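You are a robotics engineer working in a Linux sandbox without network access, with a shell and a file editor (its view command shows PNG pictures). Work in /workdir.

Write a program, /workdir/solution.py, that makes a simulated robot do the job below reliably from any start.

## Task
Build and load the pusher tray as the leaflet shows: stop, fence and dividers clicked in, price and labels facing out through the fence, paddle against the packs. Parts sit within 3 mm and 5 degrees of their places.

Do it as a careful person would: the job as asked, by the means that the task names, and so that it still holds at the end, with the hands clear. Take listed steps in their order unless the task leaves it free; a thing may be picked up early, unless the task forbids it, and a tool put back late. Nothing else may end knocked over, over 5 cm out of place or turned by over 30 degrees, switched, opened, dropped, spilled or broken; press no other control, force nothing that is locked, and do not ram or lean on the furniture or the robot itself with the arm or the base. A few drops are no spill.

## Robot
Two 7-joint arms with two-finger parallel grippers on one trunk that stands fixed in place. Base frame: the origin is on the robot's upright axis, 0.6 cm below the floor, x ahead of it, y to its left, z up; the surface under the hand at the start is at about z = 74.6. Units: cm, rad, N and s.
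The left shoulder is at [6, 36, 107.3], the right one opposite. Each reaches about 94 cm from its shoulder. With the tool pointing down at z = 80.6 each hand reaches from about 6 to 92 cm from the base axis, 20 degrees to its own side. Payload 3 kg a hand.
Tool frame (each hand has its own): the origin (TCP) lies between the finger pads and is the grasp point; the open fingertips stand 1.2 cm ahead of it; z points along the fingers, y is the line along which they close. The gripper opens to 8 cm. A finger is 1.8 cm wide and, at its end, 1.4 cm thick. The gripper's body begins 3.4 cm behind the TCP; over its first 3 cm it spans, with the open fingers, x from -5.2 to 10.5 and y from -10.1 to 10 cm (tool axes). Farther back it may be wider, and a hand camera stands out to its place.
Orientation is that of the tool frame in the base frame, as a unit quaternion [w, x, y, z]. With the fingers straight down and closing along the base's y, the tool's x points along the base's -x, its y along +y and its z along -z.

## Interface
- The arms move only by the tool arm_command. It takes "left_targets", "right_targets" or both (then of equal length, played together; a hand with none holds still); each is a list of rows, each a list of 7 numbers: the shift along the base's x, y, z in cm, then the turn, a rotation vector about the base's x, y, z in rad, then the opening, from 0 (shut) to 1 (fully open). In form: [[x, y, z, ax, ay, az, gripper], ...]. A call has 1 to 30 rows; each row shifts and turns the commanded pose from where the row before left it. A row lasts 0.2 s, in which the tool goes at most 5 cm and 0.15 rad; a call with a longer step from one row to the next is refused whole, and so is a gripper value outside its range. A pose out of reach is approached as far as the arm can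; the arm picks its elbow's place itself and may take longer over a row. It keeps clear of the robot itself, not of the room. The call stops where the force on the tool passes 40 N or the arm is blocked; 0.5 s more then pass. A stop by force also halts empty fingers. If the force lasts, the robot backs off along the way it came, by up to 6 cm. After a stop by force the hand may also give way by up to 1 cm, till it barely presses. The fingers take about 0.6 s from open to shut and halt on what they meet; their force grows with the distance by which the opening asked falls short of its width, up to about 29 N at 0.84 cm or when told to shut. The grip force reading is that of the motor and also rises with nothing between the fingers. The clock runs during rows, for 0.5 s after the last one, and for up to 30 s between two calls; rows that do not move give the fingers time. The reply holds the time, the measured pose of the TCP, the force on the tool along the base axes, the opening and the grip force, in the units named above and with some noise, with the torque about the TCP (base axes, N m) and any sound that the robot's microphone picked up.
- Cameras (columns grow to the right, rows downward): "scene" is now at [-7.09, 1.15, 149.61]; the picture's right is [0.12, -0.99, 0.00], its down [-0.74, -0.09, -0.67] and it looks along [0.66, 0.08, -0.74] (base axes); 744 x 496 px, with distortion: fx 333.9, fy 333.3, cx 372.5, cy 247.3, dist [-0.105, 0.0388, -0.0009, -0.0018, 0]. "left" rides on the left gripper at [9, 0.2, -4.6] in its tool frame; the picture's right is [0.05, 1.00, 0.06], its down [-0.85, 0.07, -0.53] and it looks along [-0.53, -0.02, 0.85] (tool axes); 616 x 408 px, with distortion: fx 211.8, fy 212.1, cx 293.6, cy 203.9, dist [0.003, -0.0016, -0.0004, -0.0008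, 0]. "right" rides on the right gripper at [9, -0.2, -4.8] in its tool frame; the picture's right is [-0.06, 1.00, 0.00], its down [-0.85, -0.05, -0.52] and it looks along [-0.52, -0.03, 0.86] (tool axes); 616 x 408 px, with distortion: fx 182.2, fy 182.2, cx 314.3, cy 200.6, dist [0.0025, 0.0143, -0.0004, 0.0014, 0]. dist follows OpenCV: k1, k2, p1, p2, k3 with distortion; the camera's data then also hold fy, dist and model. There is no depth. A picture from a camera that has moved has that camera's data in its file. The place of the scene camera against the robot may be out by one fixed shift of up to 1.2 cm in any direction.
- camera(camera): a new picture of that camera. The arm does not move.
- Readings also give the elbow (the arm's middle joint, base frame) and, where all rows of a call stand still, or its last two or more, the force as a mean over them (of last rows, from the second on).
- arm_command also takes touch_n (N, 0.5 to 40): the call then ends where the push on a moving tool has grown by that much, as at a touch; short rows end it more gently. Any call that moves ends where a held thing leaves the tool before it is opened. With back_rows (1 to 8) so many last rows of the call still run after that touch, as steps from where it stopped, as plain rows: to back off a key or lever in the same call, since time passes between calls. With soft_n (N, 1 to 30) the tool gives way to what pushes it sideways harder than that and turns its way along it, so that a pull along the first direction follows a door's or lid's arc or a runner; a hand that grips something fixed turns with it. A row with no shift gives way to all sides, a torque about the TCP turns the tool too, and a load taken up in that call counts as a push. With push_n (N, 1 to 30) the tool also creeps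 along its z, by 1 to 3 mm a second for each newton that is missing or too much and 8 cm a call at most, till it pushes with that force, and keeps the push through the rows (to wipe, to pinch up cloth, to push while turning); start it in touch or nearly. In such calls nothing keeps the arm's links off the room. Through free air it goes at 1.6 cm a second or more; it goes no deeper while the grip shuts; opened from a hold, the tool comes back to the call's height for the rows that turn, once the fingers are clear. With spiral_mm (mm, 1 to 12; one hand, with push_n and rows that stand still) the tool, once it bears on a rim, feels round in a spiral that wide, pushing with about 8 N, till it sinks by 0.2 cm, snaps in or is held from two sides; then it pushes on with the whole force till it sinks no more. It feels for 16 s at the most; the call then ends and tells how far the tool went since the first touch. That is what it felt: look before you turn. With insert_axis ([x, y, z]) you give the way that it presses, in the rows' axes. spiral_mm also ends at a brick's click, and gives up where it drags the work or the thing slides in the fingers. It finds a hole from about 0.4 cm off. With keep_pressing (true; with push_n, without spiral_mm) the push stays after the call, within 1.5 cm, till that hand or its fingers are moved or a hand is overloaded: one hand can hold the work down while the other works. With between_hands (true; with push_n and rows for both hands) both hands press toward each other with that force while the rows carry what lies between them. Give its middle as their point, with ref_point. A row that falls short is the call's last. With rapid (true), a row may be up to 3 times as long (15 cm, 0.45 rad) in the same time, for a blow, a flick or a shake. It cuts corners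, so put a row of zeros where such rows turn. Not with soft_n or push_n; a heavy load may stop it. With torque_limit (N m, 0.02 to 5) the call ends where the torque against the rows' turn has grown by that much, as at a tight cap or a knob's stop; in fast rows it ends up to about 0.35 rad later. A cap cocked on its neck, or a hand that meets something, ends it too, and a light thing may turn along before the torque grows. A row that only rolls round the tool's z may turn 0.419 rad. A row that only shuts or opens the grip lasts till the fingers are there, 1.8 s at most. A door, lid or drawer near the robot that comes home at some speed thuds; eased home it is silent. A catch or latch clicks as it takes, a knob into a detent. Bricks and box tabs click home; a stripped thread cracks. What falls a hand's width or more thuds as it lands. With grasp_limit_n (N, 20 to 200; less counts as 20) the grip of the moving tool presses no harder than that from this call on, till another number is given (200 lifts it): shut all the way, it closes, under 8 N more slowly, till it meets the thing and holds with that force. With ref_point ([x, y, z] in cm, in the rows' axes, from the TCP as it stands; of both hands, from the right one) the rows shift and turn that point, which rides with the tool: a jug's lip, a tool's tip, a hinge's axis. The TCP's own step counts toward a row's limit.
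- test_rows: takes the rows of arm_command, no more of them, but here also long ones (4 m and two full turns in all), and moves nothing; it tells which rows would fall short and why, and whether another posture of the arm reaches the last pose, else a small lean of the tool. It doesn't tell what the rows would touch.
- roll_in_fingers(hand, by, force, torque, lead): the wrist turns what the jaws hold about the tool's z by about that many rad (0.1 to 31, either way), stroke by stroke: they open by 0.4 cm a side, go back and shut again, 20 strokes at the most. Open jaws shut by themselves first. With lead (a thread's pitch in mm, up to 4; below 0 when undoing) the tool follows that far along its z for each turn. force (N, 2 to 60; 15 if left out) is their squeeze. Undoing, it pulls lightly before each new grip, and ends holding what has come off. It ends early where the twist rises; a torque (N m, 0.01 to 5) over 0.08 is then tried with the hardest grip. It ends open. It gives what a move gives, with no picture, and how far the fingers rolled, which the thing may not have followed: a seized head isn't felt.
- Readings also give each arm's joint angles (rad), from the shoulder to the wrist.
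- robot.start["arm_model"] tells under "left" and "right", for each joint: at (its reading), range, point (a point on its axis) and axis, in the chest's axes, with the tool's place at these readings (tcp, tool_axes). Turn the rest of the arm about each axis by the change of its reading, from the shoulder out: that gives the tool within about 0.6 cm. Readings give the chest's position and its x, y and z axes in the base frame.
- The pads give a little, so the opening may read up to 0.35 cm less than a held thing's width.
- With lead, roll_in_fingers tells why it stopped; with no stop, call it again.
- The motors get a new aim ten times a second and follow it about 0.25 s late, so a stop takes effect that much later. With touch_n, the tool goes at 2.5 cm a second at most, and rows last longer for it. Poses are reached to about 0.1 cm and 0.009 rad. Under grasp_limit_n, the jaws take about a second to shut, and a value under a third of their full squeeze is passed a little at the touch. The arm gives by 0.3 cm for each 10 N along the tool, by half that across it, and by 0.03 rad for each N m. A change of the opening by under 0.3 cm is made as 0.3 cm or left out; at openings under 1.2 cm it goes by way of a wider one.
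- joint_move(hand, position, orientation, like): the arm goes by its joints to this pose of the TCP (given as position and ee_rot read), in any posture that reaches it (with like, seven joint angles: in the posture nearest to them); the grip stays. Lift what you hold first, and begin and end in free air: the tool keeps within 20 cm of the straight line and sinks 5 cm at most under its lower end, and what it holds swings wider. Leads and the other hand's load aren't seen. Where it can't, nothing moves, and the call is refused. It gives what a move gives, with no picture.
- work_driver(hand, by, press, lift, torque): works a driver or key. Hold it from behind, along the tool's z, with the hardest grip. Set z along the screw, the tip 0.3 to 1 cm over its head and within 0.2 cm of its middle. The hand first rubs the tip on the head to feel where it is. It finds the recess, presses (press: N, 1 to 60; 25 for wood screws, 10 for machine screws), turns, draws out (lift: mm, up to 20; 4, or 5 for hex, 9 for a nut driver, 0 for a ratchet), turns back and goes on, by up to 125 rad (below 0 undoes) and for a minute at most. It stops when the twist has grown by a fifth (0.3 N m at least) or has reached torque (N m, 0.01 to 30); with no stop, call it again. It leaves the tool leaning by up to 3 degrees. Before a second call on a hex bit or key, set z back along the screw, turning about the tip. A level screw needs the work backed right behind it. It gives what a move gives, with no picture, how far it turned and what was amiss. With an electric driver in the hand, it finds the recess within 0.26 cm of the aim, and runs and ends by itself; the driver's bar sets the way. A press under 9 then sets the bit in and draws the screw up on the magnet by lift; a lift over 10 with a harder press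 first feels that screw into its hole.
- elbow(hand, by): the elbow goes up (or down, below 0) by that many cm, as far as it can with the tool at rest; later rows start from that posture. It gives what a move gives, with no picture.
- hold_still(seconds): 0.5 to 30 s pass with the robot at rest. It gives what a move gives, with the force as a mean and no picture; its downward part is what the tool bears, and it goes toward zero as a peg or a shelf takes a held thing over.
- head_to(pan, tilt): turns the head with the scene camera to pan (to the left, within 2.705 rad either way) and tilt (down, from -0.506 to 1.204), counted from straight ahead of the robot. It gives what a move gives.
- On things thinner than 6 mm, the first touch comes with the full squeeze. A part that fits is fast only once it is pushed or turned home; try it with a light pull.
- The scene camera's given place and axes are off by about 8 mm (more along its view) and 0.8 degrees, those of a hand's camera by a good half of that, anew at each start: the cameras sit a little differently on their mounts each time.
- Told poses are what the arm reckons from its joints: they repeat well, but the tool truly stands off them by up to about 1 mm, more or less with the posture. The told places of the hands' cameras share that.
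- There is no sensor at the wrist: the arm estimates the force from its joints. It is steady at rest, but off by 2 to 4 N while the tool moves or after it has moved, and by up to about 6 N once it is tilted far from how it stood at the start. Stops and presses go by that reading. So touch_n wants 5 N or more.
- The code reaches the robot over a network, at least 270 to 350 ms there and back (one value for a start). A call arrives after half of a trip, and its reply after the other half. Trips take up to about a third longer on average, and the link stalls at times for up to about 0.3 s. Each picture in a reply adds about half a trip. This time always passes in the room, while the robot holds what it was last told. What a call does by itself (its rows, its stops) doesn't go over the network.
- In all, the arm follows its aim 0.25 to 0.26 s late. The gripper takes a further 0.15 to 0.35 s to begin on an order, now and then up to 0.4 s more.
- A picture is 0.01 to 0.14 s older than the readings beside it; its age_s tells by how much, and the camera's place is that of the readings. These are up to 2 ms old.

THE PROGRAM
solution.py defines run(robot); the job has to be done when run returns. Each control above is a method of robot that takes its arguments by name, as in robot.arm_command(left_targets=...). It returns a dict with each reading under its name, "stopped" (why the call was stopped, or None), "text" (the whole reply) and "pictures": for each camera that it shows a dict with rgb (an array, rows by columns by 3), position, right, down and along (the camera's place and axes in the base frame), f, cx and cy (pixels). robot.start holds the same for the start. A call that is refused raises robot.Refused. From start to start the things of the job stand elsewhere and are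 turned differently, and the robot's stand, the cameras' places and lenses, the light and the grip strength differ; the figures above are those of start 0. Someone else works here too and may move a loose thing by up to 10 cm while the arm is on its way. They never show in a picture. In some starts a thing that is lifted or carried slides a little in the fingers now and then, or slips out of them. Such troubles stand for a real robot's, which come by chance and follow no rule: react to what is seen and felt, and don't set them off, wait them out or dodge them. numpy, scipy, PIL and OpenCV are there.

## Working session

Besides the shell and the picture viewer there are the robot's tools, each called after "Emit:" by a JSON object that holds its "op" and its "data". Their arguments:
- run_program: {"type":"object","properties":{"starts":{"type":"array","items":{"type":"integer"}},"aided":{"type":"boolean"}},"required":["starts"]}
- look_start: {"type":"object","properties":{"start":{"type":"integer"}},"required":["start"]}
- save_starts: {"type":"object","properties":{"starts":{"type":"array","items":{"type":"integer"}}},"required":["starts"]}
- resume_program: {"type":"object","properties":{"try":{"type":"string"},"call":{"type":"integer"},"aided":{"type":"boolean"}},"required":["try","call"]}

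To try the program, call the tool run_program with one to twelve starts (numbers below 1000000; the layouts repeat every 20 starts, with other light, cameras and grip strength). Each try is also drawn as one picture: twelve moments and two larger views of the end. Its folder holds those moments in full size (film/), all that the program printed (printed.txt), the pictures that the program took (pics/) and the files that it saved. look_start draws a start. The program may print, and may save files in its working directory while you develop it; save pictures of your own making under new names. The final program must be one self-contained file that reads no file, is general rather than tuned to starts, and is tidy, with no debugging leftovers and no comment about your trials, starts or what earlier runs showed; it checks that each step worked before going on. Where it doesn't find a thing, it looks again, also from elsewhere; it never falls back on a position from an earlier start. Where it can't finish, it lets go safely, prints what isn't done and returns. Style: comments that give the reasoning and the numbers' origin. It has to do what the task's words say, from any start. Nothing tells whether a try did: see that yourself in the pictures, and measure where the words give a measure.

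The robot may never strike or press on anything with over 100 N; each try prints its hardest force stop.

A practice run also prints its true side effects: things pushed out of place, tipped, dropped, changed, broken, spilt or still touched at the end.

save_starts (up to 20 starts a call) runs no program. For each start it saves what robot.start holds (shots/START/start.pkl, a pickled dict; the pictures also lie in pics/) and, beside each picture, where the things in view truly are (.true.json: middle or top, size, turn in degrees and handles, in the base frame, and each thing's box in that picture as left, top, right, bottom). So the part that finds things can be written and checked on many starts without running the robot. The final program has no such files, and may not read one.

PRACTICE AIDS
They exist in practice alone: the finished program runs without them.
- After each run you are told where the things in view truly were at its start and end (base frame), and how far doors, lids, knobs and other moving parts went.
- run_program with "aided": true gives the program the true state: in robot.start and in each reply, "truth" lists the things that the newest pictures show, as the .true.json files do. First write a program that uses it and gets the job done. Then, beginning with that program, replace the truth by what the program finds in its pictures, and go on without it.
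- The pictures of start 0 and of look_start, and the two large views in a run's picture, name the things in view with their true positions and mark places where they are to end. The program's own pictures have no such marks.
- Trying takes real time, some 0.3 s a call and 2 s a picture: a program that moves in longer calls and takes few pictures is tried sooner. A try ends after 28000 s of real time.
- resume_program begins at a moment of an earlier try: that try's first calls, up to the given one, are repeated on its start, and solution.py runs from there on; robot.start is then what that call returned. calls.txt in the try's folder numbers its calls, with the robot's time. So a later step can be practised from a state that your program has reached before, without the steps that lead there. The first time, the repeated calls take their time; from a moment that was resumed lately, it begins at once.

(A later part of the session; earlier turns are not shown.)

View /workdir/tmp/m.png

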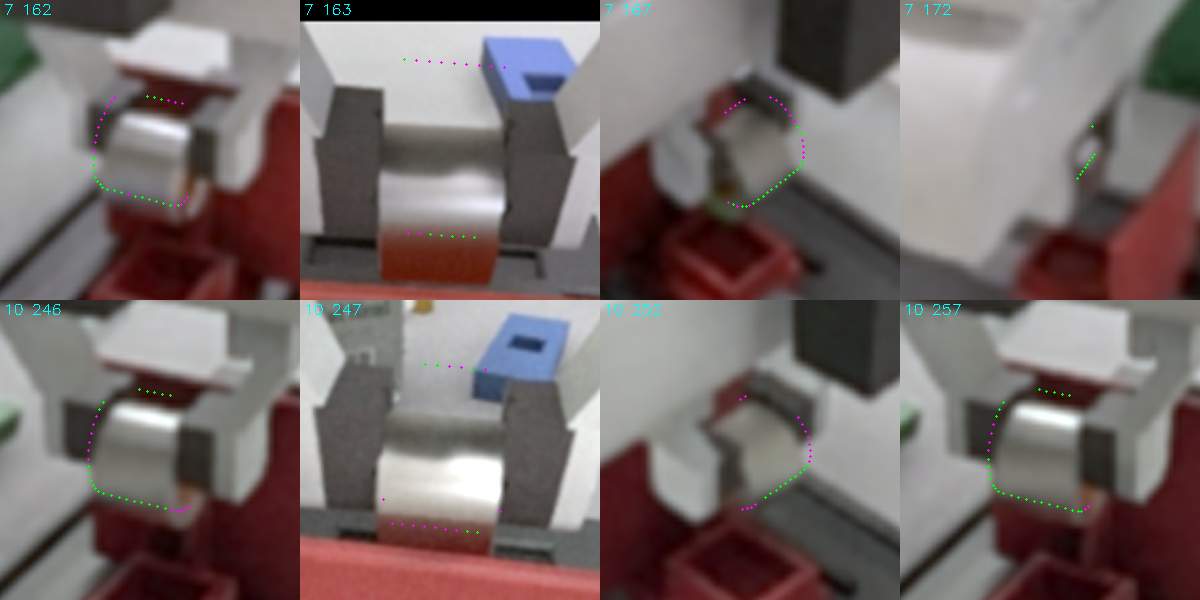

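```bash
cd /workdir && wc src/*.py && cat src/a_geom.py src/b_parts.py
```

```text
   149    706   5710 src/a_geom.py
   181   1547  10673 src/b_parts.py
   414   2811  22538 src/c_vision.py
   232   1547  12762 src/d_arm.py
   207   1442  11380 src/e_room.py
   207   1767  13133 src/f_plan.py
   370   2614  21943 src/g_eyes.py
   329   2042  18147 src/h_hands.py
   217   1120  10811 src/i_job.py
  2306  15596 127097 total
import collections
import copy
import itertools

import cv2
import numpy as np
from scipy.linalg import block_diag
from scipy.spatial import ConvexHull
from scipy.spatial.distance import cdist
from scipy.spatial.transform import Rotation

# ---------------------------------------------------------------------------------------------
# Geometry. Lengths are in cm, angles in rad; a pose is a 4 x 4 matrix.
# ---------------------------------------------------------------------------------------------

X, Y, Z = np.eye(3)
DEG = np.pi / 180


def unit(v):
    v = np.asarray(v, float)
    return v / np.maximum(np.linalg.norm(v, axis=-1, keepdims=True), 1e-12)


def pose(at=(0, 0, 0), axes=np.eye(3)):
    T = np.eye(4)
    T[:3, :3], T[:3, 3] = axes, at
    return T


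def shift(x=0.0, y=0.0, z=0.0):
    return pose((x, y, z))


def up(height, T):
    return shift(z=height) @ T


def turn(vector):
    return pose(axes=cv2.Rodrigues(np.array(vector, float))[0])


def inverse(T):
    return pose(-T[:3, :3].T @ T[:3, 3], T[:3, :3].T)


def carry(T, points):
    return np.asarray(points, float) @ T[:3, :3].T + T[:3, 3]


def step_between(A, B):
    """Shift and rotation vector, along the base's axes, that take pose A to pose B."""
    return np.r_[B[:3, 3] - A[:3, 3], Rotation.from_matrix(B[:3, :3] @ A[:3, :3].T).as_rotvec()]


def stepped(T, step):
    return pose(T[:3, 3] + step[:3], turn(step[3:6])[:3, :3] @ T[:3, :3])


def apart(A, B):
    """Distance and angle between two poses."""
    step = step_between(A, B)
    return np.linalg.norm(step[:3]), np.linalg.norm(step[3:])


def box(x, y, z):
    """Corners of a box; each argument is a (low, high) pair or a half width."""
    return np.array(list(itertools.product(*[(-a, a) if np.isscalar(a) else a for a in (x, y, z)])), float)


def lattice(x, y, z):
    """Points a quarter of a centimetre apart all through such a box."""
    corners = box(x, y, z)
    return box(*[np.linspace(low, high, 1 + int(4 * (high - low))) for low, high in zip(corners[0], corners[-1])])


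class Solid:
    """The convex hull of some points."""

    def __init__(self, corners):
        self.corners = np.asarray(corners, float)
        self.low, self.high = self.corners.min(axis=0), self.corners.max(axis=0)
        hull = ConvexHull(self.corners)
        planes = np.unique(hull.equations.round(6) + 0.0, axis=0)
        self.normals, self.offsets, self.volume = planes[:, :3], planes[:, 3], hull.volume

    def gap(self, points):
        """Distance of points from the solid, below zero inside; exact for a box, else never too long."""
        faces = (points @ self.normals.T + self.offsets).max(axis=-1)
        bounds = np.linalg.norm(points - np.clip(points, self.low, self.high), axis=-1)
        return np.where(bounds > 0, np.maximum(faces, bounds), faces)

    def edges(self):
        """Both ends of each sharp edge, and the normals of its two faces."""
        on = abs(self.corners @ self.normals.T + self.offsets) < 1e-3
        for i, j in itertools.combinations(range(len(self.normals)), 2):
            ends = self.corners[on[:, i] & on[:, j]]
            if len(ends) >= 2:
                order = np.argsort(ends @ np.cross(self.normals[i], self.normals[j]))
                yield ends[order[0]], ends[order[-1]], self.normals[i], self.normals[j]

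    def hides(self, eye, points, grown):
        """Whether the line from the eye to each point passes through the solid, grown by so much."""
        a = self.normals @ eye + self.offsets - grown
        b = points @ self.normals.T + self.offsets - grown
        cut = a / np.where(abs(a - b) < 1e-9, 1e-9, a - b)
        enter = np.where(a > 0, cut, 0).max(axis=1)
        leave = np.where(b > 0, cut, 1).min(axis=1)
        return (enter < leave) & ~((a > 0) & (b > 0)).any(axis=1)


class Shape:
    """A union of solids, with points strung along those of its edges that can show in a picture."""

    def __init__(self, hulls, spacing):
        self.set_solids(hulls)
        rows = []
        ring = (np.arange(24) + 0.37) * np.pi / 12
        for number, (a, b, n1, n2) in enumerate(e for s in self.solids for e in s.edges()):
            count = int(np.linalg.norm(b - a) / spacing)
            along = unit(b - a)
            around = 0.02 * (np.outer(np.cos(ring), n1) + np.outer(np.sin(ring), np.cross(along, n1)))
            points = a + np.outer((np.arange(count) + 0.5) / max(count, 1), b - a)
            # Where two solids meet flush, half or all of a small ring round the edge is inside
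            # the union, and there is no edge to be seen.
            inside = (self.gap(points[:, None] + around) < 0).sum(axis=1)
            rows += [np.r_[p, along, n1, n2, number] for p in points[~np.isin(inside, (12, 24))]]
        rows = np.array(rows)
        self.points, self.along = rows[:, 0:3], rows[:, 3:6]
        self.faces, self.edge = rows[:, 6:12].reshape(-1, 2, 3), rows[:, 12].astype(int)

    def set_solids(self, hulls):
        self.solids = [Solid(h) for h in hulls]
        self.corners = np.vstack([s.corners for s in self.solids])
        self.low, self.high = self.corners.min(axis=0), self.corners.max(axis=0)
        self.middle = (self.low + self.high) / 2
        self.radius = np.linalg.norm(self.corners - self.middle, axis=1).max()

    def scaled(self, scale):
        shape = copy.copy(self)
        shape.set_solids([s.corners * scale for s in self.solids])
        shape.points = self.points * scale
        return shape

    def gap(self, points):
        return np.min([s.gap(points) for s in self.solids], axis=0)

    def hides(self, eye, points, grown):
        return np.any([s.hides(eye, points, grown) for s in self.solids], axis=0)
# ---------------------------------------------------------------------------------------------
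# The kit. Sizes are those of a kit whose track is 30 cm long; all of its parts grow and shrink
# together, so one scale, measured on the track, fits them to the kit on the table. Each part's
# frame has z up as in the finished tray.
# ---------------------------------------------------------------------------------------------

ALL_ROUND = np.zeros(3)
ONE_WAY = [np.eye(4)]
TWO_WAYS = [np.eye(4), turn(np.pi * Z)]

# A patch, seen along the normal, has a higher tint (by about the contrast) than it would after the flip.
Mark = collections.namedtuple("Mark", "patch normal weights contrast flip")


class Kind:
    """A sort of thing.

    body: the solids that it fills. look: those whose edges show, if they differ.
    paint: how strongly it shows its colour, as (hull, shade, normal) in the order of drawing; a
    hull with a normal shows from that side only. plain: whether its whole outline is of that colour.
    blot: the radius over which its colour is averaged in a search.
    ways: the turns that leave it as good as before.
    pinches: where the fingers can take it, as (point, closing axis, width, cost).
    mark: what tells it from itself turned round, where its outline does not.
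    """

    def __init__(self, name, colour, body, look=None, paint=None, plain=True, blot=1.3, ways=ONE_WAY,
                 pinches=(), mark=None, spacing=0.3):
        self.name, self.colour, self.plain, self.blot = name, colour, plain, blot
        self.ways, self.pinches, self.mark = ways, pinches, mark
        self.paint = paint or [(np.array(hull), 1.0, ALL_ROUND) for hull in look or body]
        self.body = Shape(body, spacing)
        self.look = Shape(look, spacing) if look else self.body
        self.rests = list(self.ways_to_rest())

    def ways_to_rest(self):
        """Poses on a level top at z = 0: one for each face of the hull under the centre of mass."""
        solids = self.body.solids
        centre = np.average([s.corners.mean(axis=0) for s in solids], 0, [s.volume for s in solids])
        hull, found = Solid(self.body.corners), []
        for i in np.argsort(hull.normals[:, 2]):
            down, offset = hull.normals[i], hull.offsets[i]
            foot = centre - down * (down @ centre + offset)
            slope = np.linalg.norm(np.cross(hull.normals, down), axis=1)
            steady = (hull.normals @ foot + hull.offsets < 1e-4 - 0.15 * slope).all()
            if steady and not any(carry(way, down) @ old > 0.99 for way in self.ways for old in found):
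                found.append(down)
                along = unit(np.cross(Y if abs(down[1]) < 0.7 else Z, -down))
                yield shift(z=-offset) @ pose(axes=[along, np.cross(-down, along), -down])


def rail(z):
    """The rail's head, tapered at its rear end."""
    outline = [(-12.9, 1.1), (7.5, 1.1), (8.5, 0.7)]
    return np.array([(x, side * y, height) for x, y in outline for side in (-1, 1) for height in z])


def rounded(x, y, cut, z):
    """A box with its upright edges cut off."""
    return np.vstack([box(x, y - cut, z), box(x - cut, y, z)])


SLAB = box(14.98, 6.58, (0.2, 1.2))
TRACK = Kind("track", "dark",
             [box(15, 6.6, (0, 1.2)), box((-12.9, 6), 3.2, (1.2, 1.95)), rail((1.2, 1.95))],
             [SLAB, rail((1.65, 1.95))], [(SLAB, 1.0, ALL_ROUND), (rail((1.95,)), 0.1, Z)], blot=4.0)
PADDLE = Kind("paddle", "red",
              [box((-2.5, -2.1), 3.6, (1.0, 7.2)), box(2.5, 2, (0, 1.2)), box((-0.9, 2.5), 1.5, (1.2, 2.4))],
              pinches=[((-2.3, 0, 6.7), X, 0.4, 0), ((-2.3, 2.6, 5.5), X, 0.4, 1), ((-2.3, -2.6, 5.5), X, 0.4, 1),
                       ((1.5, 0, 2.75), Y, 3.0, 0.5), ((1.5, 0, 1.6), Y, 4.0, 1)])
SPRING = Kind("spring", "red", [box(1.3, 1, 1.3)],
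              [[(1.3 * np.cos(a), y, 1.3 * np.sin(a)) for a in np.arange(20) * 18 * DEG for y in (-1, 1)]],
              paint=[(box(0.6, (y, y), 0.6), 0.6, y * Y) for y in (-1, 1)], plain=False,
              ways=[way @ turn(k * 90 * DEG * Y) for way in TWO_WAYS for k in range(4)],
              pinches=[((0, 0, 1.35), Y, 2.0, 0)] + [((0, y, z), X, 2.6, 1) for y in (-0.8, 0.8) for z in (-0.7, 0, 0.7)],
              spacing=0.2)
# Round the card's slot the fence has two walls, and looks twice as blue.
FENCE = Kind("fence", "clear", [box(0.6, 4, (0, 4.4))], ways=TWO_WAYS,
             paint=[(box(0.6, 4, (0, 4.4)), 0.4, ALL_ROUND), (box(0.15, 3.1, (1.4, 4.4)), 0.8, ALL_ROUND)],
             pinches=[((0, y, z), X, 1.2, 0.1 * abs(y)) for y in (-1.5, 0, 1.5) for z in (1.2, 3.2)]
             + [((x, y, 2.2), Z, 4.4, 0.02 * abs(y)) for x in (-1.1, 1.1) for y in (-3, -1.5, 0, 1.5, 3)],
             mark=Mark(lattice(0, 2.6, (3.35, 4.05)), X, (-1, 0, 1), 0.04, shift(z=4.4) @ turn(np.pi * Y)))
STOP = Kind("stop", "yellow", [box(0.8, 4, (0, 1.4)), box(0.8, 1.6, (1.4, 3.4))],
            [box(0.76, 3.96, (0.04, 1.36)), box(0.76, 1.56, (1.36, 3.36))], ways=TWO_WAYS,
            pinches=[((x, 0, 3.1), Y, 3.2, 0) for x in (-0.9, 0, 0.9)] + [((0, 0, 2.8), X, 1.6, 0)])
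# The side with the price has a green band along its top; the back is blank.
CARD = Kind("price card", "green", [box(3, 0.1, (0, 5.4))], plain=False,
            paint=[(box(2.9, (-0.1, -0.1), (3.9, 5.3)), 0.6, -Y)], pinches=[((0, 0, 4.7), Y, 0.2, 0)],
            mark=Mark(lattice(2.6, 0, (4.15, 5.15)), -Y, (-1, 1, 0), 0.12, turn(np.pi * Z)))
DIVIDER = Kind("divider", "green",
               [box(11.5, 0.6, (0, 0.8)), box(8.6, 0.3, (4.5, 5.4)),
                np.vstack([box(11, 0.2, (0.8, 1)), box(10, 0.2, (1, 4.6)), box(9.2, 0.2, (1, 5.3))])],
               ways=TWO_WAYS, spacing=0.4, pinches=[((x, 0, 5.1), Y, 0.6, 0.2 * abs(x)) for x in (-6, -3, 0, 3, 6)]
               + [((x, y, 2.7), Z, 5.4, 0.1 * abs(x)) for x in (-7.5, -5, 5, 7.5) for y in (-1.1, 1.1)])
# A pack is a tub of leaves with a flange. Its label hangs from a white flap on the lid.
TUB = rounded(3.5, 1.65, 0.5, (0, 9.4))
FLAP, LABEL = box((-3.65, 2.9), (-2.4, 0.15), (9.45, 9.5)), box((-3.65, 2.9), (-2.35, -2.3), (1.4, 9.45))
PACK = Kind("pack", "leaves", [box(4.25, 2.3, (0, 9.5))], [TUB, FLAP, LABEL], plain=False,
            paint=[(TUB, 0.7, ALL_ROUND), (TUB[TUB[:, 2] > 0], 0.6, Z), (LABEL, 0.15, -Y),
                   (box((-2.8, 2.1), (-2.35, -2.35), (5.6, 7.7)), 0.8, -Y), (FLAP, 0.0, Z)],
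            pinches=[((0, 0, 9.2), Y, 4.6, 0)] + [((x, 0, z), Y, 4.6, 3) for x in (-3.1, 3.1) for z in (0.9, 8.6)],
            mark=Mark(lattice(2.4, (-1.6, -0.6), (9.5, 9.5)), Z, (0, 0, 1), 0.45, turn(np.pi * Z)))
SPRING_HOLDER = Kind("spring holder", "blue", [box(6, 2.2, (0, 1.6))], ways=TWO_WAYS)
CARD_HOLDER = Kind("card holder", "blue", [box(4.5, 2, (0, 1.6))],
                   pinches=[((x, 0, 1.7), Y, 4.0, 0) for x in (-4, -3, 3, 4)])
# The leaflet leans back by 30 degrees from the middle of its lower edge. Its nine drawings are
# given as (y, z, half width, half height, darkness).
LEANING = turn(30 * DEG * Y)
PAGE = carry(LEANING, box((0, 0.2), 20.6, (0.1, 31.2)))
DRAWINGS = [(12.7, 22.7, 4.5, 1.7, 1.0), (0.5, 22.7, 3.9, 1.6, 0.5), (-13.5, 21, 4.9, 1.6, 0.45),
            (13, 13, 3.9, 1.6, 0.45), (-1.9, 12.7, 3.5, 1.6, 0.45), (-12.7, 13.8, 3.2, 2.4, 0.7),
            (13.8, 4.8, 2.5, 1.9, 0.8), (-0.3, 5.1, 4.9, 2.5, 1.0), (-14, 4.9, 6.1, 2.5, 0.9)]
LEAFLET = Kind("leaflet", "print", [np.vstack([PAGE * 1.03 - 0.5 * X, box((0, 19.5), 21.4, (0, 0.3))])], [PAGE],
               [(PAGE, 0.0, -X)] + [(carry(LEANING, box(0, width, height) + (0, y, z)), shade, -X)
                                    for y, z, width, height, shade in DRAWINGS],
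               plain=False, blot=7.0, spacing=1.0)


SPRING_IN_HOLDER, CARD_IN_HOLDER = shift(z=2.0), shift(z=0.4)

# Where the leaflet puts each part, in the track's frame: x runs from the fence to the rear.
FACING_OUT = turn(-90 * DEG * Z)
SLAB_TOP, SOCKET_FLOOR, LANE_FLOOR = 1.2, 0.6, 1.95
PADDLE_ENTRY = shift(11.7, 0, SLAB_TOP)     # 0.7 behind the rail's end
PADDLE_BACK = shift(8.3, 0, SLAB_TOP)       # 0.2 before the stop, which leaves room for fingers between the packs
PADDLE_SEAT = shift(3.35, 0, SLAB_TOP)      # 0.2 ahead of the drawing, which leaves air between it and the packs
SPRING_IN_PADDLE = shift(0.85, 0, 2.5)
FENCE_SEAT, STOP_SEAT = shift(-13.8, 0, SOCKET_FLOOR), shift(11.8, 0, SOCKET_FLOOR)
CARD_SEAT = FENCE_SEAT @ shift(z=1.4) @ FACING_OUT
DIVIDER_SEATS = [shift(-1.2, y, SOCKET_FLOOR) for y in (5.4, -5.4)]
PACK_SEATS = [shift(x, 0, LANE_FLOOR) @ FACING_OUT for x in (-10.85, -6.05, -1.35)]
PACK_PITCH, PACK_TO_PADDLE = 4.6, 4.8       # between their middles when they touch
# Where fingertips push the paddle. They push low down, or it would tilt and jam: on its cup; on its plate,
# just so high that the hand passes over the dividers; and on its spring, just above the stop.
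ON_CUP, ON_PLATE, ON_SPRING = (2.5, 0, 1.4), (-2.5, 0, 2.2), (2.0, 0, 3.1)
# How far the spring goes into the paddle, the card into the fence, and a pack past the paddle's top.
CUP_DEPTH, SLOT_DEPTH, LANE_DEPTH = 1.2, 3.0, 6.5


class Thing:
    """One thing on the table, in a hand or in the tray."""

    def __init__(self, kind, scale, at):
        self.kind, self.pose = kind, at
        self.base = None        # the thing that it sits in, if it is not on the bare table
        self.resize(scale)

    def resize(self, scale):
        self.scale = scale
        self.body, self.look = self.kind.body.scaled(scale), self.kind.look.scaled(scale)

    def moved(self, at):
        other = copy.copy(self)
        other.pose = at
        return other

    def sized(self, T):
        """A pose given for the nominal kit, for this kit."""
        return pose(T[:3, 3] * self.scale, T[:3, :3])

    def resting(self, rest, spot, angle):
        """Its pose in one of its ways to rest, turned by that angle, with its middle over the spot."""
        rest = self.sized(rest)
        return pose(spot) @ turn(angle * Z) @ pose(carry(rest, self.body.middle) * [-1, -1, 0]) @ rest

    @property
    def middle(self):
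        return carry(self.pose, self.body.middle)

    @property
    def carrier(self):
        """The thing on the table in which this one sits, or else itself."""
        return self.base.carrier if self.base else self

    def gap(self, points):
        return self.body.gap(carry(inverse(self.pose), points))

    def off(self, place):
        """How far the thing's middle is from where it would be at that place, and by what angle."""
        angle = min(apart(self.pose, place @ way)[1] for way in self.kind.ways)
        return np.linalg.norm(self.middle - carry(place, self.body.middle)), angle
```

```bash
cd /workdir && cat src/g_eyes.py
```

```text
# ---------------------------------------------------------------------------------------------
# Looking: where to hold the cameras, and keeping the room's things up to date
# ---------------------------------------------------------------------------------------------

FOUND = 0.5         # the least merit of a thing that is really there
SUPPORTED = 0.4     # the least edge support of a thing that is where it was expected
ROUGHLY = spread((2, 2, 0), (0, 0, 0.2), 0.07)
FROM_AFAR = 12, 8, 5, 3, 2, 2       # reaches for a fit that may begin a centimetre or so off
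TRACK_FREEDOM = spread((0.3, 0.3, 0.01), (0.0003, 0.0003, 0.03))
# How much a part can shift and turn where it sits, along its own axes.
PLAY = {PADDLE: ((0.5, 0.05, 0.02), (0.002, 0.002, 0.01)), SPRING: (0.1, 0.01),
        CARD: ((0.1, 0.05, 0.005), (0.02, 0.005, 0.01)), PACK: ((0.3, 0.3, 0.03), (0.005, 0.005, 0.05))}


class Eyes:
    def __init__(self, robot, room):
        self.robot, self.room = robot, room
        pictures = robot.start["pictures"]
        self.cameras = {name: Camera(name, picture) for name, picture in pictures.items()}
        self.mounts = {arm: inverse(arm.pose) @ told_pose(pictures[arm.name]) for arm in room.arms}

    def picture(self, arm=None):
        """A view from that arm's camera, or from the scene camera."""
        name = arm.name if arm else "scene"
        picture = self.robot.camera(camera=name)["pictures"][name]
        balls = [a.balls(a.pose, a.joints, a.width) for a in self.room.arms]
        return View(self.cameras[name], picture, [(centres[0], radii) for centres, radii in balls],
                    self.area(self.room.footing.mean(axis=0) - 4 * X, 23, 42, 2).reshape(-1, 3))

    def area(self, middle, half_x, half_y, step=0.6):
        return grid((*middle[:2], self.room.table), half_x, half_y, step)

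    def look(self, arm, points, bearings, elevation, distance, unlike=()):
        """A view of the points, as nearly as can be along one of the bearings, that steep and from that far.

        It is taken from another side than the views given as unlike.
        """
        room, points = self.room, np.reshape(points, (-1, 3))
        bearing, steep, extra, nod = np.reshape(np.meshgrid(
            bearings[0] + np.arange(0, 360, 18) * DEG, np.arange(elevation % 12 + 18, 90, 12) * DEG,
            (0, 6, 13, 22), (0, 20 * DEG)), (4, -1))
        level = np.c_[np.cos(bearing), np.sin(bearing), 0 * bearing]
        sight, along = [level * np.cos(a)[:, None] - np.outer(np.sin(a), Z) for a in (steep, steep + nod)]
        eyes = np.tile(np.eye(4), (len(level), 1, 1))
        eyes[:, :3] = np.stack([np.cross(Z, level), np.cross(along, np.cross(Z, level)), along,
                                points.mean(axis=0) - sight * (distance + extra)[:, None]], axis=2)
        tools = eyes @ inverse(self.mounts[arm])
        joints, strain = arm.postures(tools)
        off_bearing = np.arccos(np.cos(np.subtract.outer(bearing, bearings)).max(axis=1))
        costs = 2 * strain + off_bearing / (25 * DEG) + abs(steep / DEG - elevation) / 14 + extra / 8 + nod
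        for T in arm.shunned:
            costs += 3 * (np.linalg.norm((tools - T)[:, :3, 3], axis=1) < 6)
        for view in unlike:
            costs += 8 * ramp(np.linalg.norm(sight - unit(points.mean(axis=0) - view.eye), axis=1), 0.9, 0.3)
        choices = []
        for number in np.argsort(costs):
            if np.isinf(costs[number]) or len(choices) > 5 and costs[number] > sorted(choices)[5][0]:
                break
            if room.passing_gaps(arm, tools[[number]], joints[[number]])[0] > 2.5:
                hidden = self.hidden(points, eyes[number], arm.balls(tools[number], joints[number], OPEN), arm)
                choices.append((costs[number] + 8 * hidden.mean(), number))
        if not arm.load:
            arm.opening = OPEN
        for _, number in sorted(choices)[:6]:
            if room.travel(arm, tools[number]):
                return self.picture(arm)
        return None

    def hidden(self, points, eye, own_balls, arm):
        """Which points a camera at that pose would not see for the arms or the things."""
        other, place = self.room.other(arm), eye[:3, 3]
        rays, far = unit(points - place), np.linalg.norm(points - place, axis=1)
        hidden = np.zeros(len(points), bool)
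        for centres, radii in (own_balls, other.balls(other.pose, other.joints, other.width)):
            ahead = rays @ (centres[0] - place).T
            across = ((centres[0] - place) ** 2).sum(axis=1) - ahead ** 2
            hidden |= ((across < radii ** 2) & (ahead > 2.5) & (ahead < far[:, None])).any(axis=1)
        for thing in self.room.things:
            if thing.gap(points).min() > 0.05:      # not the one that is being looked at
                back = inverse(thing.pose)
                hidden |= thing.body.hides(carry(back, place), carry(back, points), 0)
        return hidden

    def sweep(self, arm, sights):
        """Views for rows of (point, bearing outward from the shoulder's, elevation, distance), in degrees."""
        self.room.park(self.room.other(arm))
        views = []
        for point, bearing, elevation, distance in sights:
            out = point - arm.shoulder
            views.append(self.look(arm, point, [np.arctan2(out[1], out[0]) + bearing * DEG * arm.side], elevation, distance))
        return [view for view in views if view]

    def nearer_arm(self, point):
        return min(self.room.arms, key=lambda arm: np.linalg.norm(point - arm.shoulder))

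    def views_of_table(self, round_):
        """Four views by each hand, of the table before the track and beside it; other ones in each round."""
        middle, views = self.room.track.middle, []
        for arm in self.room.arms:
            views += self.sweep(arm, [(middle + (x, y * arm.side, 2), bearing - 35 * round_, elevation, 36 + 4 * round_)
                                      for x, y, bearing, elevation in
                                      ((-17, 6, 20, 78), (14, 30, 0, 65), (0, 32, 50, 60), (-12, 30, 0, 75))])
        return views

    # The first look round

    def find_track_and_leaflet(self):
        """Both are large enough for the scene camera, which tells the hands where they may go."""
        room = self.room
        for head in (None, (0, 0.95), (0.35, 0.85), (-0.35, 0.85)):
            if head:
                self.robot.head_to(pan=head[0], tilt=head[1])
            scene = [self.picture()]
            found = find(Thing(TRACK, 1, np.eye(4)), TRACK.rests[:1], self.area(60 * X, 32, 45, 1), scene, [], ROUGHLY)
            if found and found[0].merit > 0.7 * FOUND:
                room.things = found[:1]
                room.footing = box((-28, 45), 45, (0,)) + room.track.pose[:3, 3]
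                if self.find_leaflet(room.track.middle + box((26,), (-15, 0, 15), (0,)), scene):
                    return
        raise Trouble("the track and the leaflet behind it are not to be seen")

    def find_leaflet(self, spots, views):
        """Seek the leaflet, which has a size of its own, near these spots. Tells whether it was found."""
        room, track = self.room, self.room.things[:1]
        pages = [page.moved(T) for page in [Thing(LEAFLET, scale, np.eye(4)) for scale in (0.97, 1.02, 1.07)]
                 for spot in spots for T in guesses(page, ONE_WAY, (*spot[:2], room.table), views, track, 1)]
        found = ranked(measure(page, views, track, ROUGHLY, FROM_AFAR) for page in pages)
        # Its three columns of drawings are much alike, so a match may be one column off.
        found += [measure(page.moved(page.pose @ shift(y=y * page.scale)), views, track, ROUGHLY, FROM_AFAR)
                  for page in found[:2] for y in (-13, 0, 13)]
        found = [page for page in ranked(found) if page.merit > FOUND and not room.clashes(page, track)]
        note("search", found[0] if found else None, found[0] if found else None)  # DEV
        room.things[1:] = found[:1] or room.things[1:]
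        return bool(found)

    def calibrate(self, round_):
        """Views from all sides give the track's pose and size, the table's height and how the cameras sit."""
        room, close = self.room, []
        track, leaflet = room.things[0], room.things[1:]
        for arm in room.arms:
            close += self.sweep(arm, [(track.middle, bearing + 15 * round_, elevation, distance) for bearing, elevation,
                                      distance in ((-55, 60, 29), (0, 45, 34), (10, 80, 25), (75, 58, 29))])
        views = close + self.views_of_table(0)
        cameras = [self.cameras[arm.name] for arm in room.arms]
        freedom = spread((3, 3, 1.5), (0.001, 0.001, 0.1), 0.07)
        for guess in find(track, TRACK.rests[:1], self.area(track.middle, 14, 14, 1), close, [], ROUGHLY)[:1] + [track]:
            guess = guess.moved(guess.pose)
            fit({guess: freedom}, close, leaflet, (24, 16, 10, 6, 4), cameras)
            # Only the rail tells the track's front from its rear.
            guess = ranked(measure(guess.moved(guess.pose @ way), close, []) for way in TWO_WAYS)[0]
            fit({guess: freedom}, close, leaflet, (4, 3, 2), cameras)
            # Only views from farther off tell a small track from cameras that sit farther back.
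            fit({guess: freedom}, views, leaflet, (7, 5, 4, 3, 3, 2, 2, 2), cameras)
            note("calibrate", track, guess, guess.scale)  # DEV
            if guess.support > 0.6 and len(close) > 5:
                track.resize(guess.scale)
                track.pose = pose(guess.pose[:3, 3]) @ turn(np.arctan2(guess.pose[1, 0], guess.pose[0, 0]) * Z)
                room.table = room.footing[:, 2] = track.pose[2, 3]
                return views
            for owner in [*cameras, *views]:
                owner.error = np.eye(4)
        raise Trouble("the track could not be measured")

    def find_parts(self, views):
        """Find the loose parts, the plainest first, so that each is out of the way of the next search."""
        room = self.room
        missing = [Thing(kind, room.track.scale, np.eye(4)) for kind in
                   (DIVIDER, DIVIDER, PADDLE, STOP, SPRING_HOLDER, CARD_HOLDER, PACK, PACK, PACK, FENCE)]
        for round_ in range(3):
            views = self.views_of_table(round_) if round_ else views
            found = []
            for thing in missing:
                if self.search(thing, self.area(room.track.middle, 34, 56), views):
                    room.things.append(thing)
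                    found.append(thing)
            for thing in found:     # once more, now that it is known what hides what
                self.search(thing, self.area(thing.middle, 1.2, 1.2), views)
                missing.remove(thing)
            if not missing:
                break
        for kind, holder_kind, seat in ((SPRING, SPRING_HOLDER, SPRING_IN_HOLDER), (CARD, CARD_HOLDER, CARD_IN_HOLDER)):
            for holder in room.of_kind(holder_kind):
                room.things.append(Thing(kind, holder.scale, holder.pose @ holder.sized(seat)))
                room.things[-1].base = holder
        if missing:
            raise Trouble("not found: " + ", ".join(thing.kind.name for thing in missing))
        room.footing = np.vstack([carry(thing.pose, thing.body.corners) for thing in room.things])
        room.footing[:, 2], room.unseen = room.table, 0

    # Looking again

    def search(self, thing, area, views, fallen=False, least=FOUND):
        """Seek a thing in an area of the table. Tells whether it was found, with at least that merit.

        Mostly it lies on its usual face; else on another; and if it fell, maybe on or against other things.
        """
        room, rests = self.room, thing.kind.rests
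        usual = rests[int(thing.kind in (FENCE, STOP))]
        others = room.besides(thing)
        found = find(thing, [usual], area, views, others)
        if thing.kind is not TRACK and (fallen or not found or found[0].merit < 0.6):
            for rest in rests:
                for candidate in find(thing, [rest], area, views, others) if rest is not usual else ():
                    candidate.merit -= 0 if fallen else 0.1
                    found.append(candidate)
        if fallen and thing.kind is not TRACK:
            raised = [candidate for rest in rests for candidate in find(thing, [rest], area + LOW * Z, views, others)]
            for candidate in ranked(found)[:5] + ranked(raised)[:3]:
                for start in (candidate, tumbled(candidate, views, others)):
                    tilted = measure(start, views, others, ANYHOW)
                    tilted.merit -= 0.03 if room.propped(tilted, others) else 0.2   # a freer fit is always a little better
                    found.append(tilted)
        for candidate in found:     # what fell may have gone into a socket, which the shapes leave out
            candidate.merit -= room.clashes(candidate, others) * (0.08 if fallen else 1)
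            candidate.merit += 0.02 * fallen * candidate.pose[2, :3] @ thing.pose[2, :3]     # in doubt, the same side is up
        best = next(iter(ranked(found)), None)
        note("search", thing, best)  # DEV
        if not best or best.merit < least:
            return False
        thing.base = None
        room.move(thing, best.pose)
        return True

    def confirm(self, thing, views):
        """Whether the views show the thing about where it was; if so, its pose is brought up to date."""
        if not views or thing.base and not self.confirm(thing.base, views):
            return False
        if thing.kind is TRACK:
            freedom = TRACK_FREEDOM
        elif thing.base:
            freedom = spread(*PLAY.get(thing.kind, (0.1, 0.01)), frame=thing.pose)
        else:
            freedom = ON_TABLE
        seen = measure(thing, views, self.room.things, freedom, (6, 4, 3, 2) if thing.base else (10, 6, 4, 3, 2))
        if thing.kind is TRACK and seen.support < 0.76:     # its long edges also fit if it has slid along itself
            slid = ranked(measure(seen.moved(seen.pose @ shift(x)), views, self.room.besides(thing))
                          for x in np.arange(-9, 9.1, 1.5))[0]
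            seen = slid if slid.merit > seen.merit + 0.04 and apart(slid.pose, seen.pose)[0] > 0.3 else seen
        note("confirm", thing, seen, seen.merit, facing(seen, views, self.room.besides(thing)))  # DEV
        if seen.support < SUPPORTED:
            return False
        self.room.move(thing, seen.pose)
        return True

    def strayed(self, view):
        """The loose things that this view should show well, and does not."""
        room = self.room
        for thing in room.things:
            if not thing.base and thing.kind not in (LEAFLET, TRACK, SPRING, CARD) and not room.holder(thing):
                others, points = room.besides(thing), carry(thing.pose, thing.look.points[::4])
                clear = sample(view.uncovered(others, thing.kind.colour), view.project(points)).mean()
                if clear > 0.8 and unit(view.eye - thing.middle)[2] > 0.45:
                    if agreement(thing, [view], others) < 0.25:
                        note("STRAYED", thing, None, agreement(thing, [view], others))  # DEV
                        yield thing

    def locate(self, thing):
        """Find a thing that is not where it was: first from close above that place, then on the whole table.

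        Gives the views in which it was found.
        """
        around = np.r_[thing.middle[:2], self.room.table + 2]
        for round_ in range(4):
            if round_ < 2:
                views = self.sweep(self.nearer_arm(around), [(around, bearing + 40 * round_, elevation, 28) for bearing, elevation
                                                             in ((-60, 50), (0, 85), (0, 42), (60, 50))])
                area = self.area(around, 18, 18)
            else:
                views, area = self.views_of_table(round_ - 2), self.area(self.room.track.middle, 34, 56)
            if not views:
                continue
            if thing.base:
                near, carrier = best_views(thing.middle, views), thing.carrier
                if (self.confirm(carrier, near) or self.search(carrier, area, views)) and self.confirm(thing, near):
                    return views
            # Of the spring's colour there is only its hub to see.
            if self.search(thing, area, views, fallen=True, least=FOUND - 0.08 * (thing.kind is SPRING) - 0.02 * round_):
                return views
        raise Trouble(f"the {thing.kind.name} is nowhere to be seen")

    def find_lost(self):
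        """Find what has gone astray, and see whether it has shoved its neighbours."""
        room, done = self.room, []
        while room.lost:
            thing = room.lost[-1]
            views = self.locate(thing)
            done.append(thing)
            for other in room.besides(thing):
                loose = not other.base and not room.holder(other) and other.kind is not LEAFLET
                if loose and other not in done and other.gap(thing.middle) < thing.body.radius + 5:
                    if not self.confirm(other, views):
                        room.lost.append(other)
            room.lost = [other for other in room.lost if other not in done]

    def read_card(self, card):
        """Look at one of the card's faces, to see which is the printed one. Tells whether the card is there."""
        arm = self.nearer_arm(card.middle)
        self.room.park(self.room.other(arm))
        bearings = np.arctan2(card.pose[1, 1], card.pose[0, 1]) + np.array([0, np.pi])
        for _ in range(3):
            view = self.look(arm, carry(card.pose, card.look.points[::6]), bearings, 40, 18)
            if not view or not self.confirm(card, [view]):
                return False
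            if facing(card, [view], self.room.besides(card)) > 0.2:
                break
            arm.shunned.append(arm.pose)
        return True

    def watch(self, arm, thing, unlike=()):
        """A hand's own camera sees a flat part edge on; so the other hand looks at its face, if it can."""
        bearings = np.arctan2(arm.pose[1, 1], arm.pose[0, 1]) + np.array([25, -25, 155, -155]) * DEG
        points = carry(thing.pose, thing.look.points[::max(1, len(thing.look.points) // 30)])
        view = self.look(self.room.other(arm), points, bearings, 35, 22, unlike)
        if arm.load:
            arm.check_load()
        return [view] if view else []

    def views_at_hand(self, arm, thing):
        return self.watch(arm, thing) + [self.picture(arm)]

    def fit_load(self, arm, start, give, views, with_track=False):
        """Copies of the load and the track, fitted to the views; the load may slide by about give from its start."""
        load, track = arm.load.moved(start), self.room.track.moved(self.room.track.pose)
        turning = give / 4 * (load.kind is not SPRING)      # it is round, so that its turn neither shows nor matters
        slip = spread((give, 0.05, give), (0.015, turning, 0.015), frame=arm.pose)
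        slip[:3, 3:6] = np.cross(slip[3:6, 3:6].T, (start - arm.pose)[:3, 3]).T     # it turns about the pads
        others = [t for t in self.room.things[1:] if t is not arm.load]
        fit({load: slip, track: TRACK_FREEDOM} if with_track else {load: slip}, views, others, (7, 4, 3, 2, 2))
        return load, track

    def likeliest_slide(self, arm, unmoved, views):
        """A copy of the load where it best fits the views if it has slid away from the unmoved pose."""
        load = arm.load
        turned = [arm.pose @ turn(angle * (load.kind is not SPRING) * Y) @ arm.hold for angle in np.arange(-15, 16) * 6 * DEG]
        # Its colour finds it from far off; its edges, from within half a centimetre.
        offsets = lattice(3, 0, 3) @ arm.pose[:3, :3].T
        scores = match(load, turned, offsets, views, [t for t in self.room.things if t is not load])
        number, offset = np.unravel_index(scores.argmax(), scores.shape)
        starts = [pose(offsets[offset]) @ turned[number]]
        starts += [pose(arm.pose[:3, :3] @ (0.9 * x, 0, 0.9 * z)) @ T for x in range(-2, 3) for z in range(-2, 3)
                   for T in (turned[15:16] if (x + z) % 2 else turned[13:18:2])]
        fits = [self.fit_load(arm, T, 0.45, views)[0] for T in starts]
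        return max(fits, key=lambda slid: slid.support * np.greater(slid.off(unmoved.pose), (0.35, 5 * DEG)).any())

    def measure_load(self, arm, views, with_track):
        """See how the load sits in the fingers, in which it may have slid. Tells whether it was seen.

        While that is in doubt, views from other sides are added. The track is measured in the same
        views, so that errors of the cameras' poses cancel.
        """
        room, load = self.room, arm.load
        for count in range(1, 4):
            unmoved = self.fit_load(arm, load.pose, 0.15, views)[0]
            slid = self.likeliest_slide(arm, unmoved, views)
            lead = unmoved.support + 0.06 / count - slid.support        # most loads don't slide
            seen = unmoved if lead > 0 else slid
            note("weigh", load, seen, unmoved.support, slid.support, len(views))  # DEV
            if count == 3 or seen.support > 0.52 and (lead > 0.1 or lead < -0.1 and count > 1):
                break
            views += self.watch(arm, load, views)
        seen, track = self.fit_load(arm, seen.pose, 0.15, views, with_track)
        note("load", load, seen, unmoved.support, track.support if with_track else 0)  # DEV
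        if seen.support < SUPPORTED or with_track and track.support < SUPPORTED:
            return False
        if load.kind is CARD and facing(seen, views, room.besides(load)) < -0.2:
            seen.pose = seen.pose @ CARD.mark.flip
        arm.hold = inverse(arm.pose) @ seen.pose
        room.move(load, seen.pose)
        room.move(room.track, track.pose)
        return True
```

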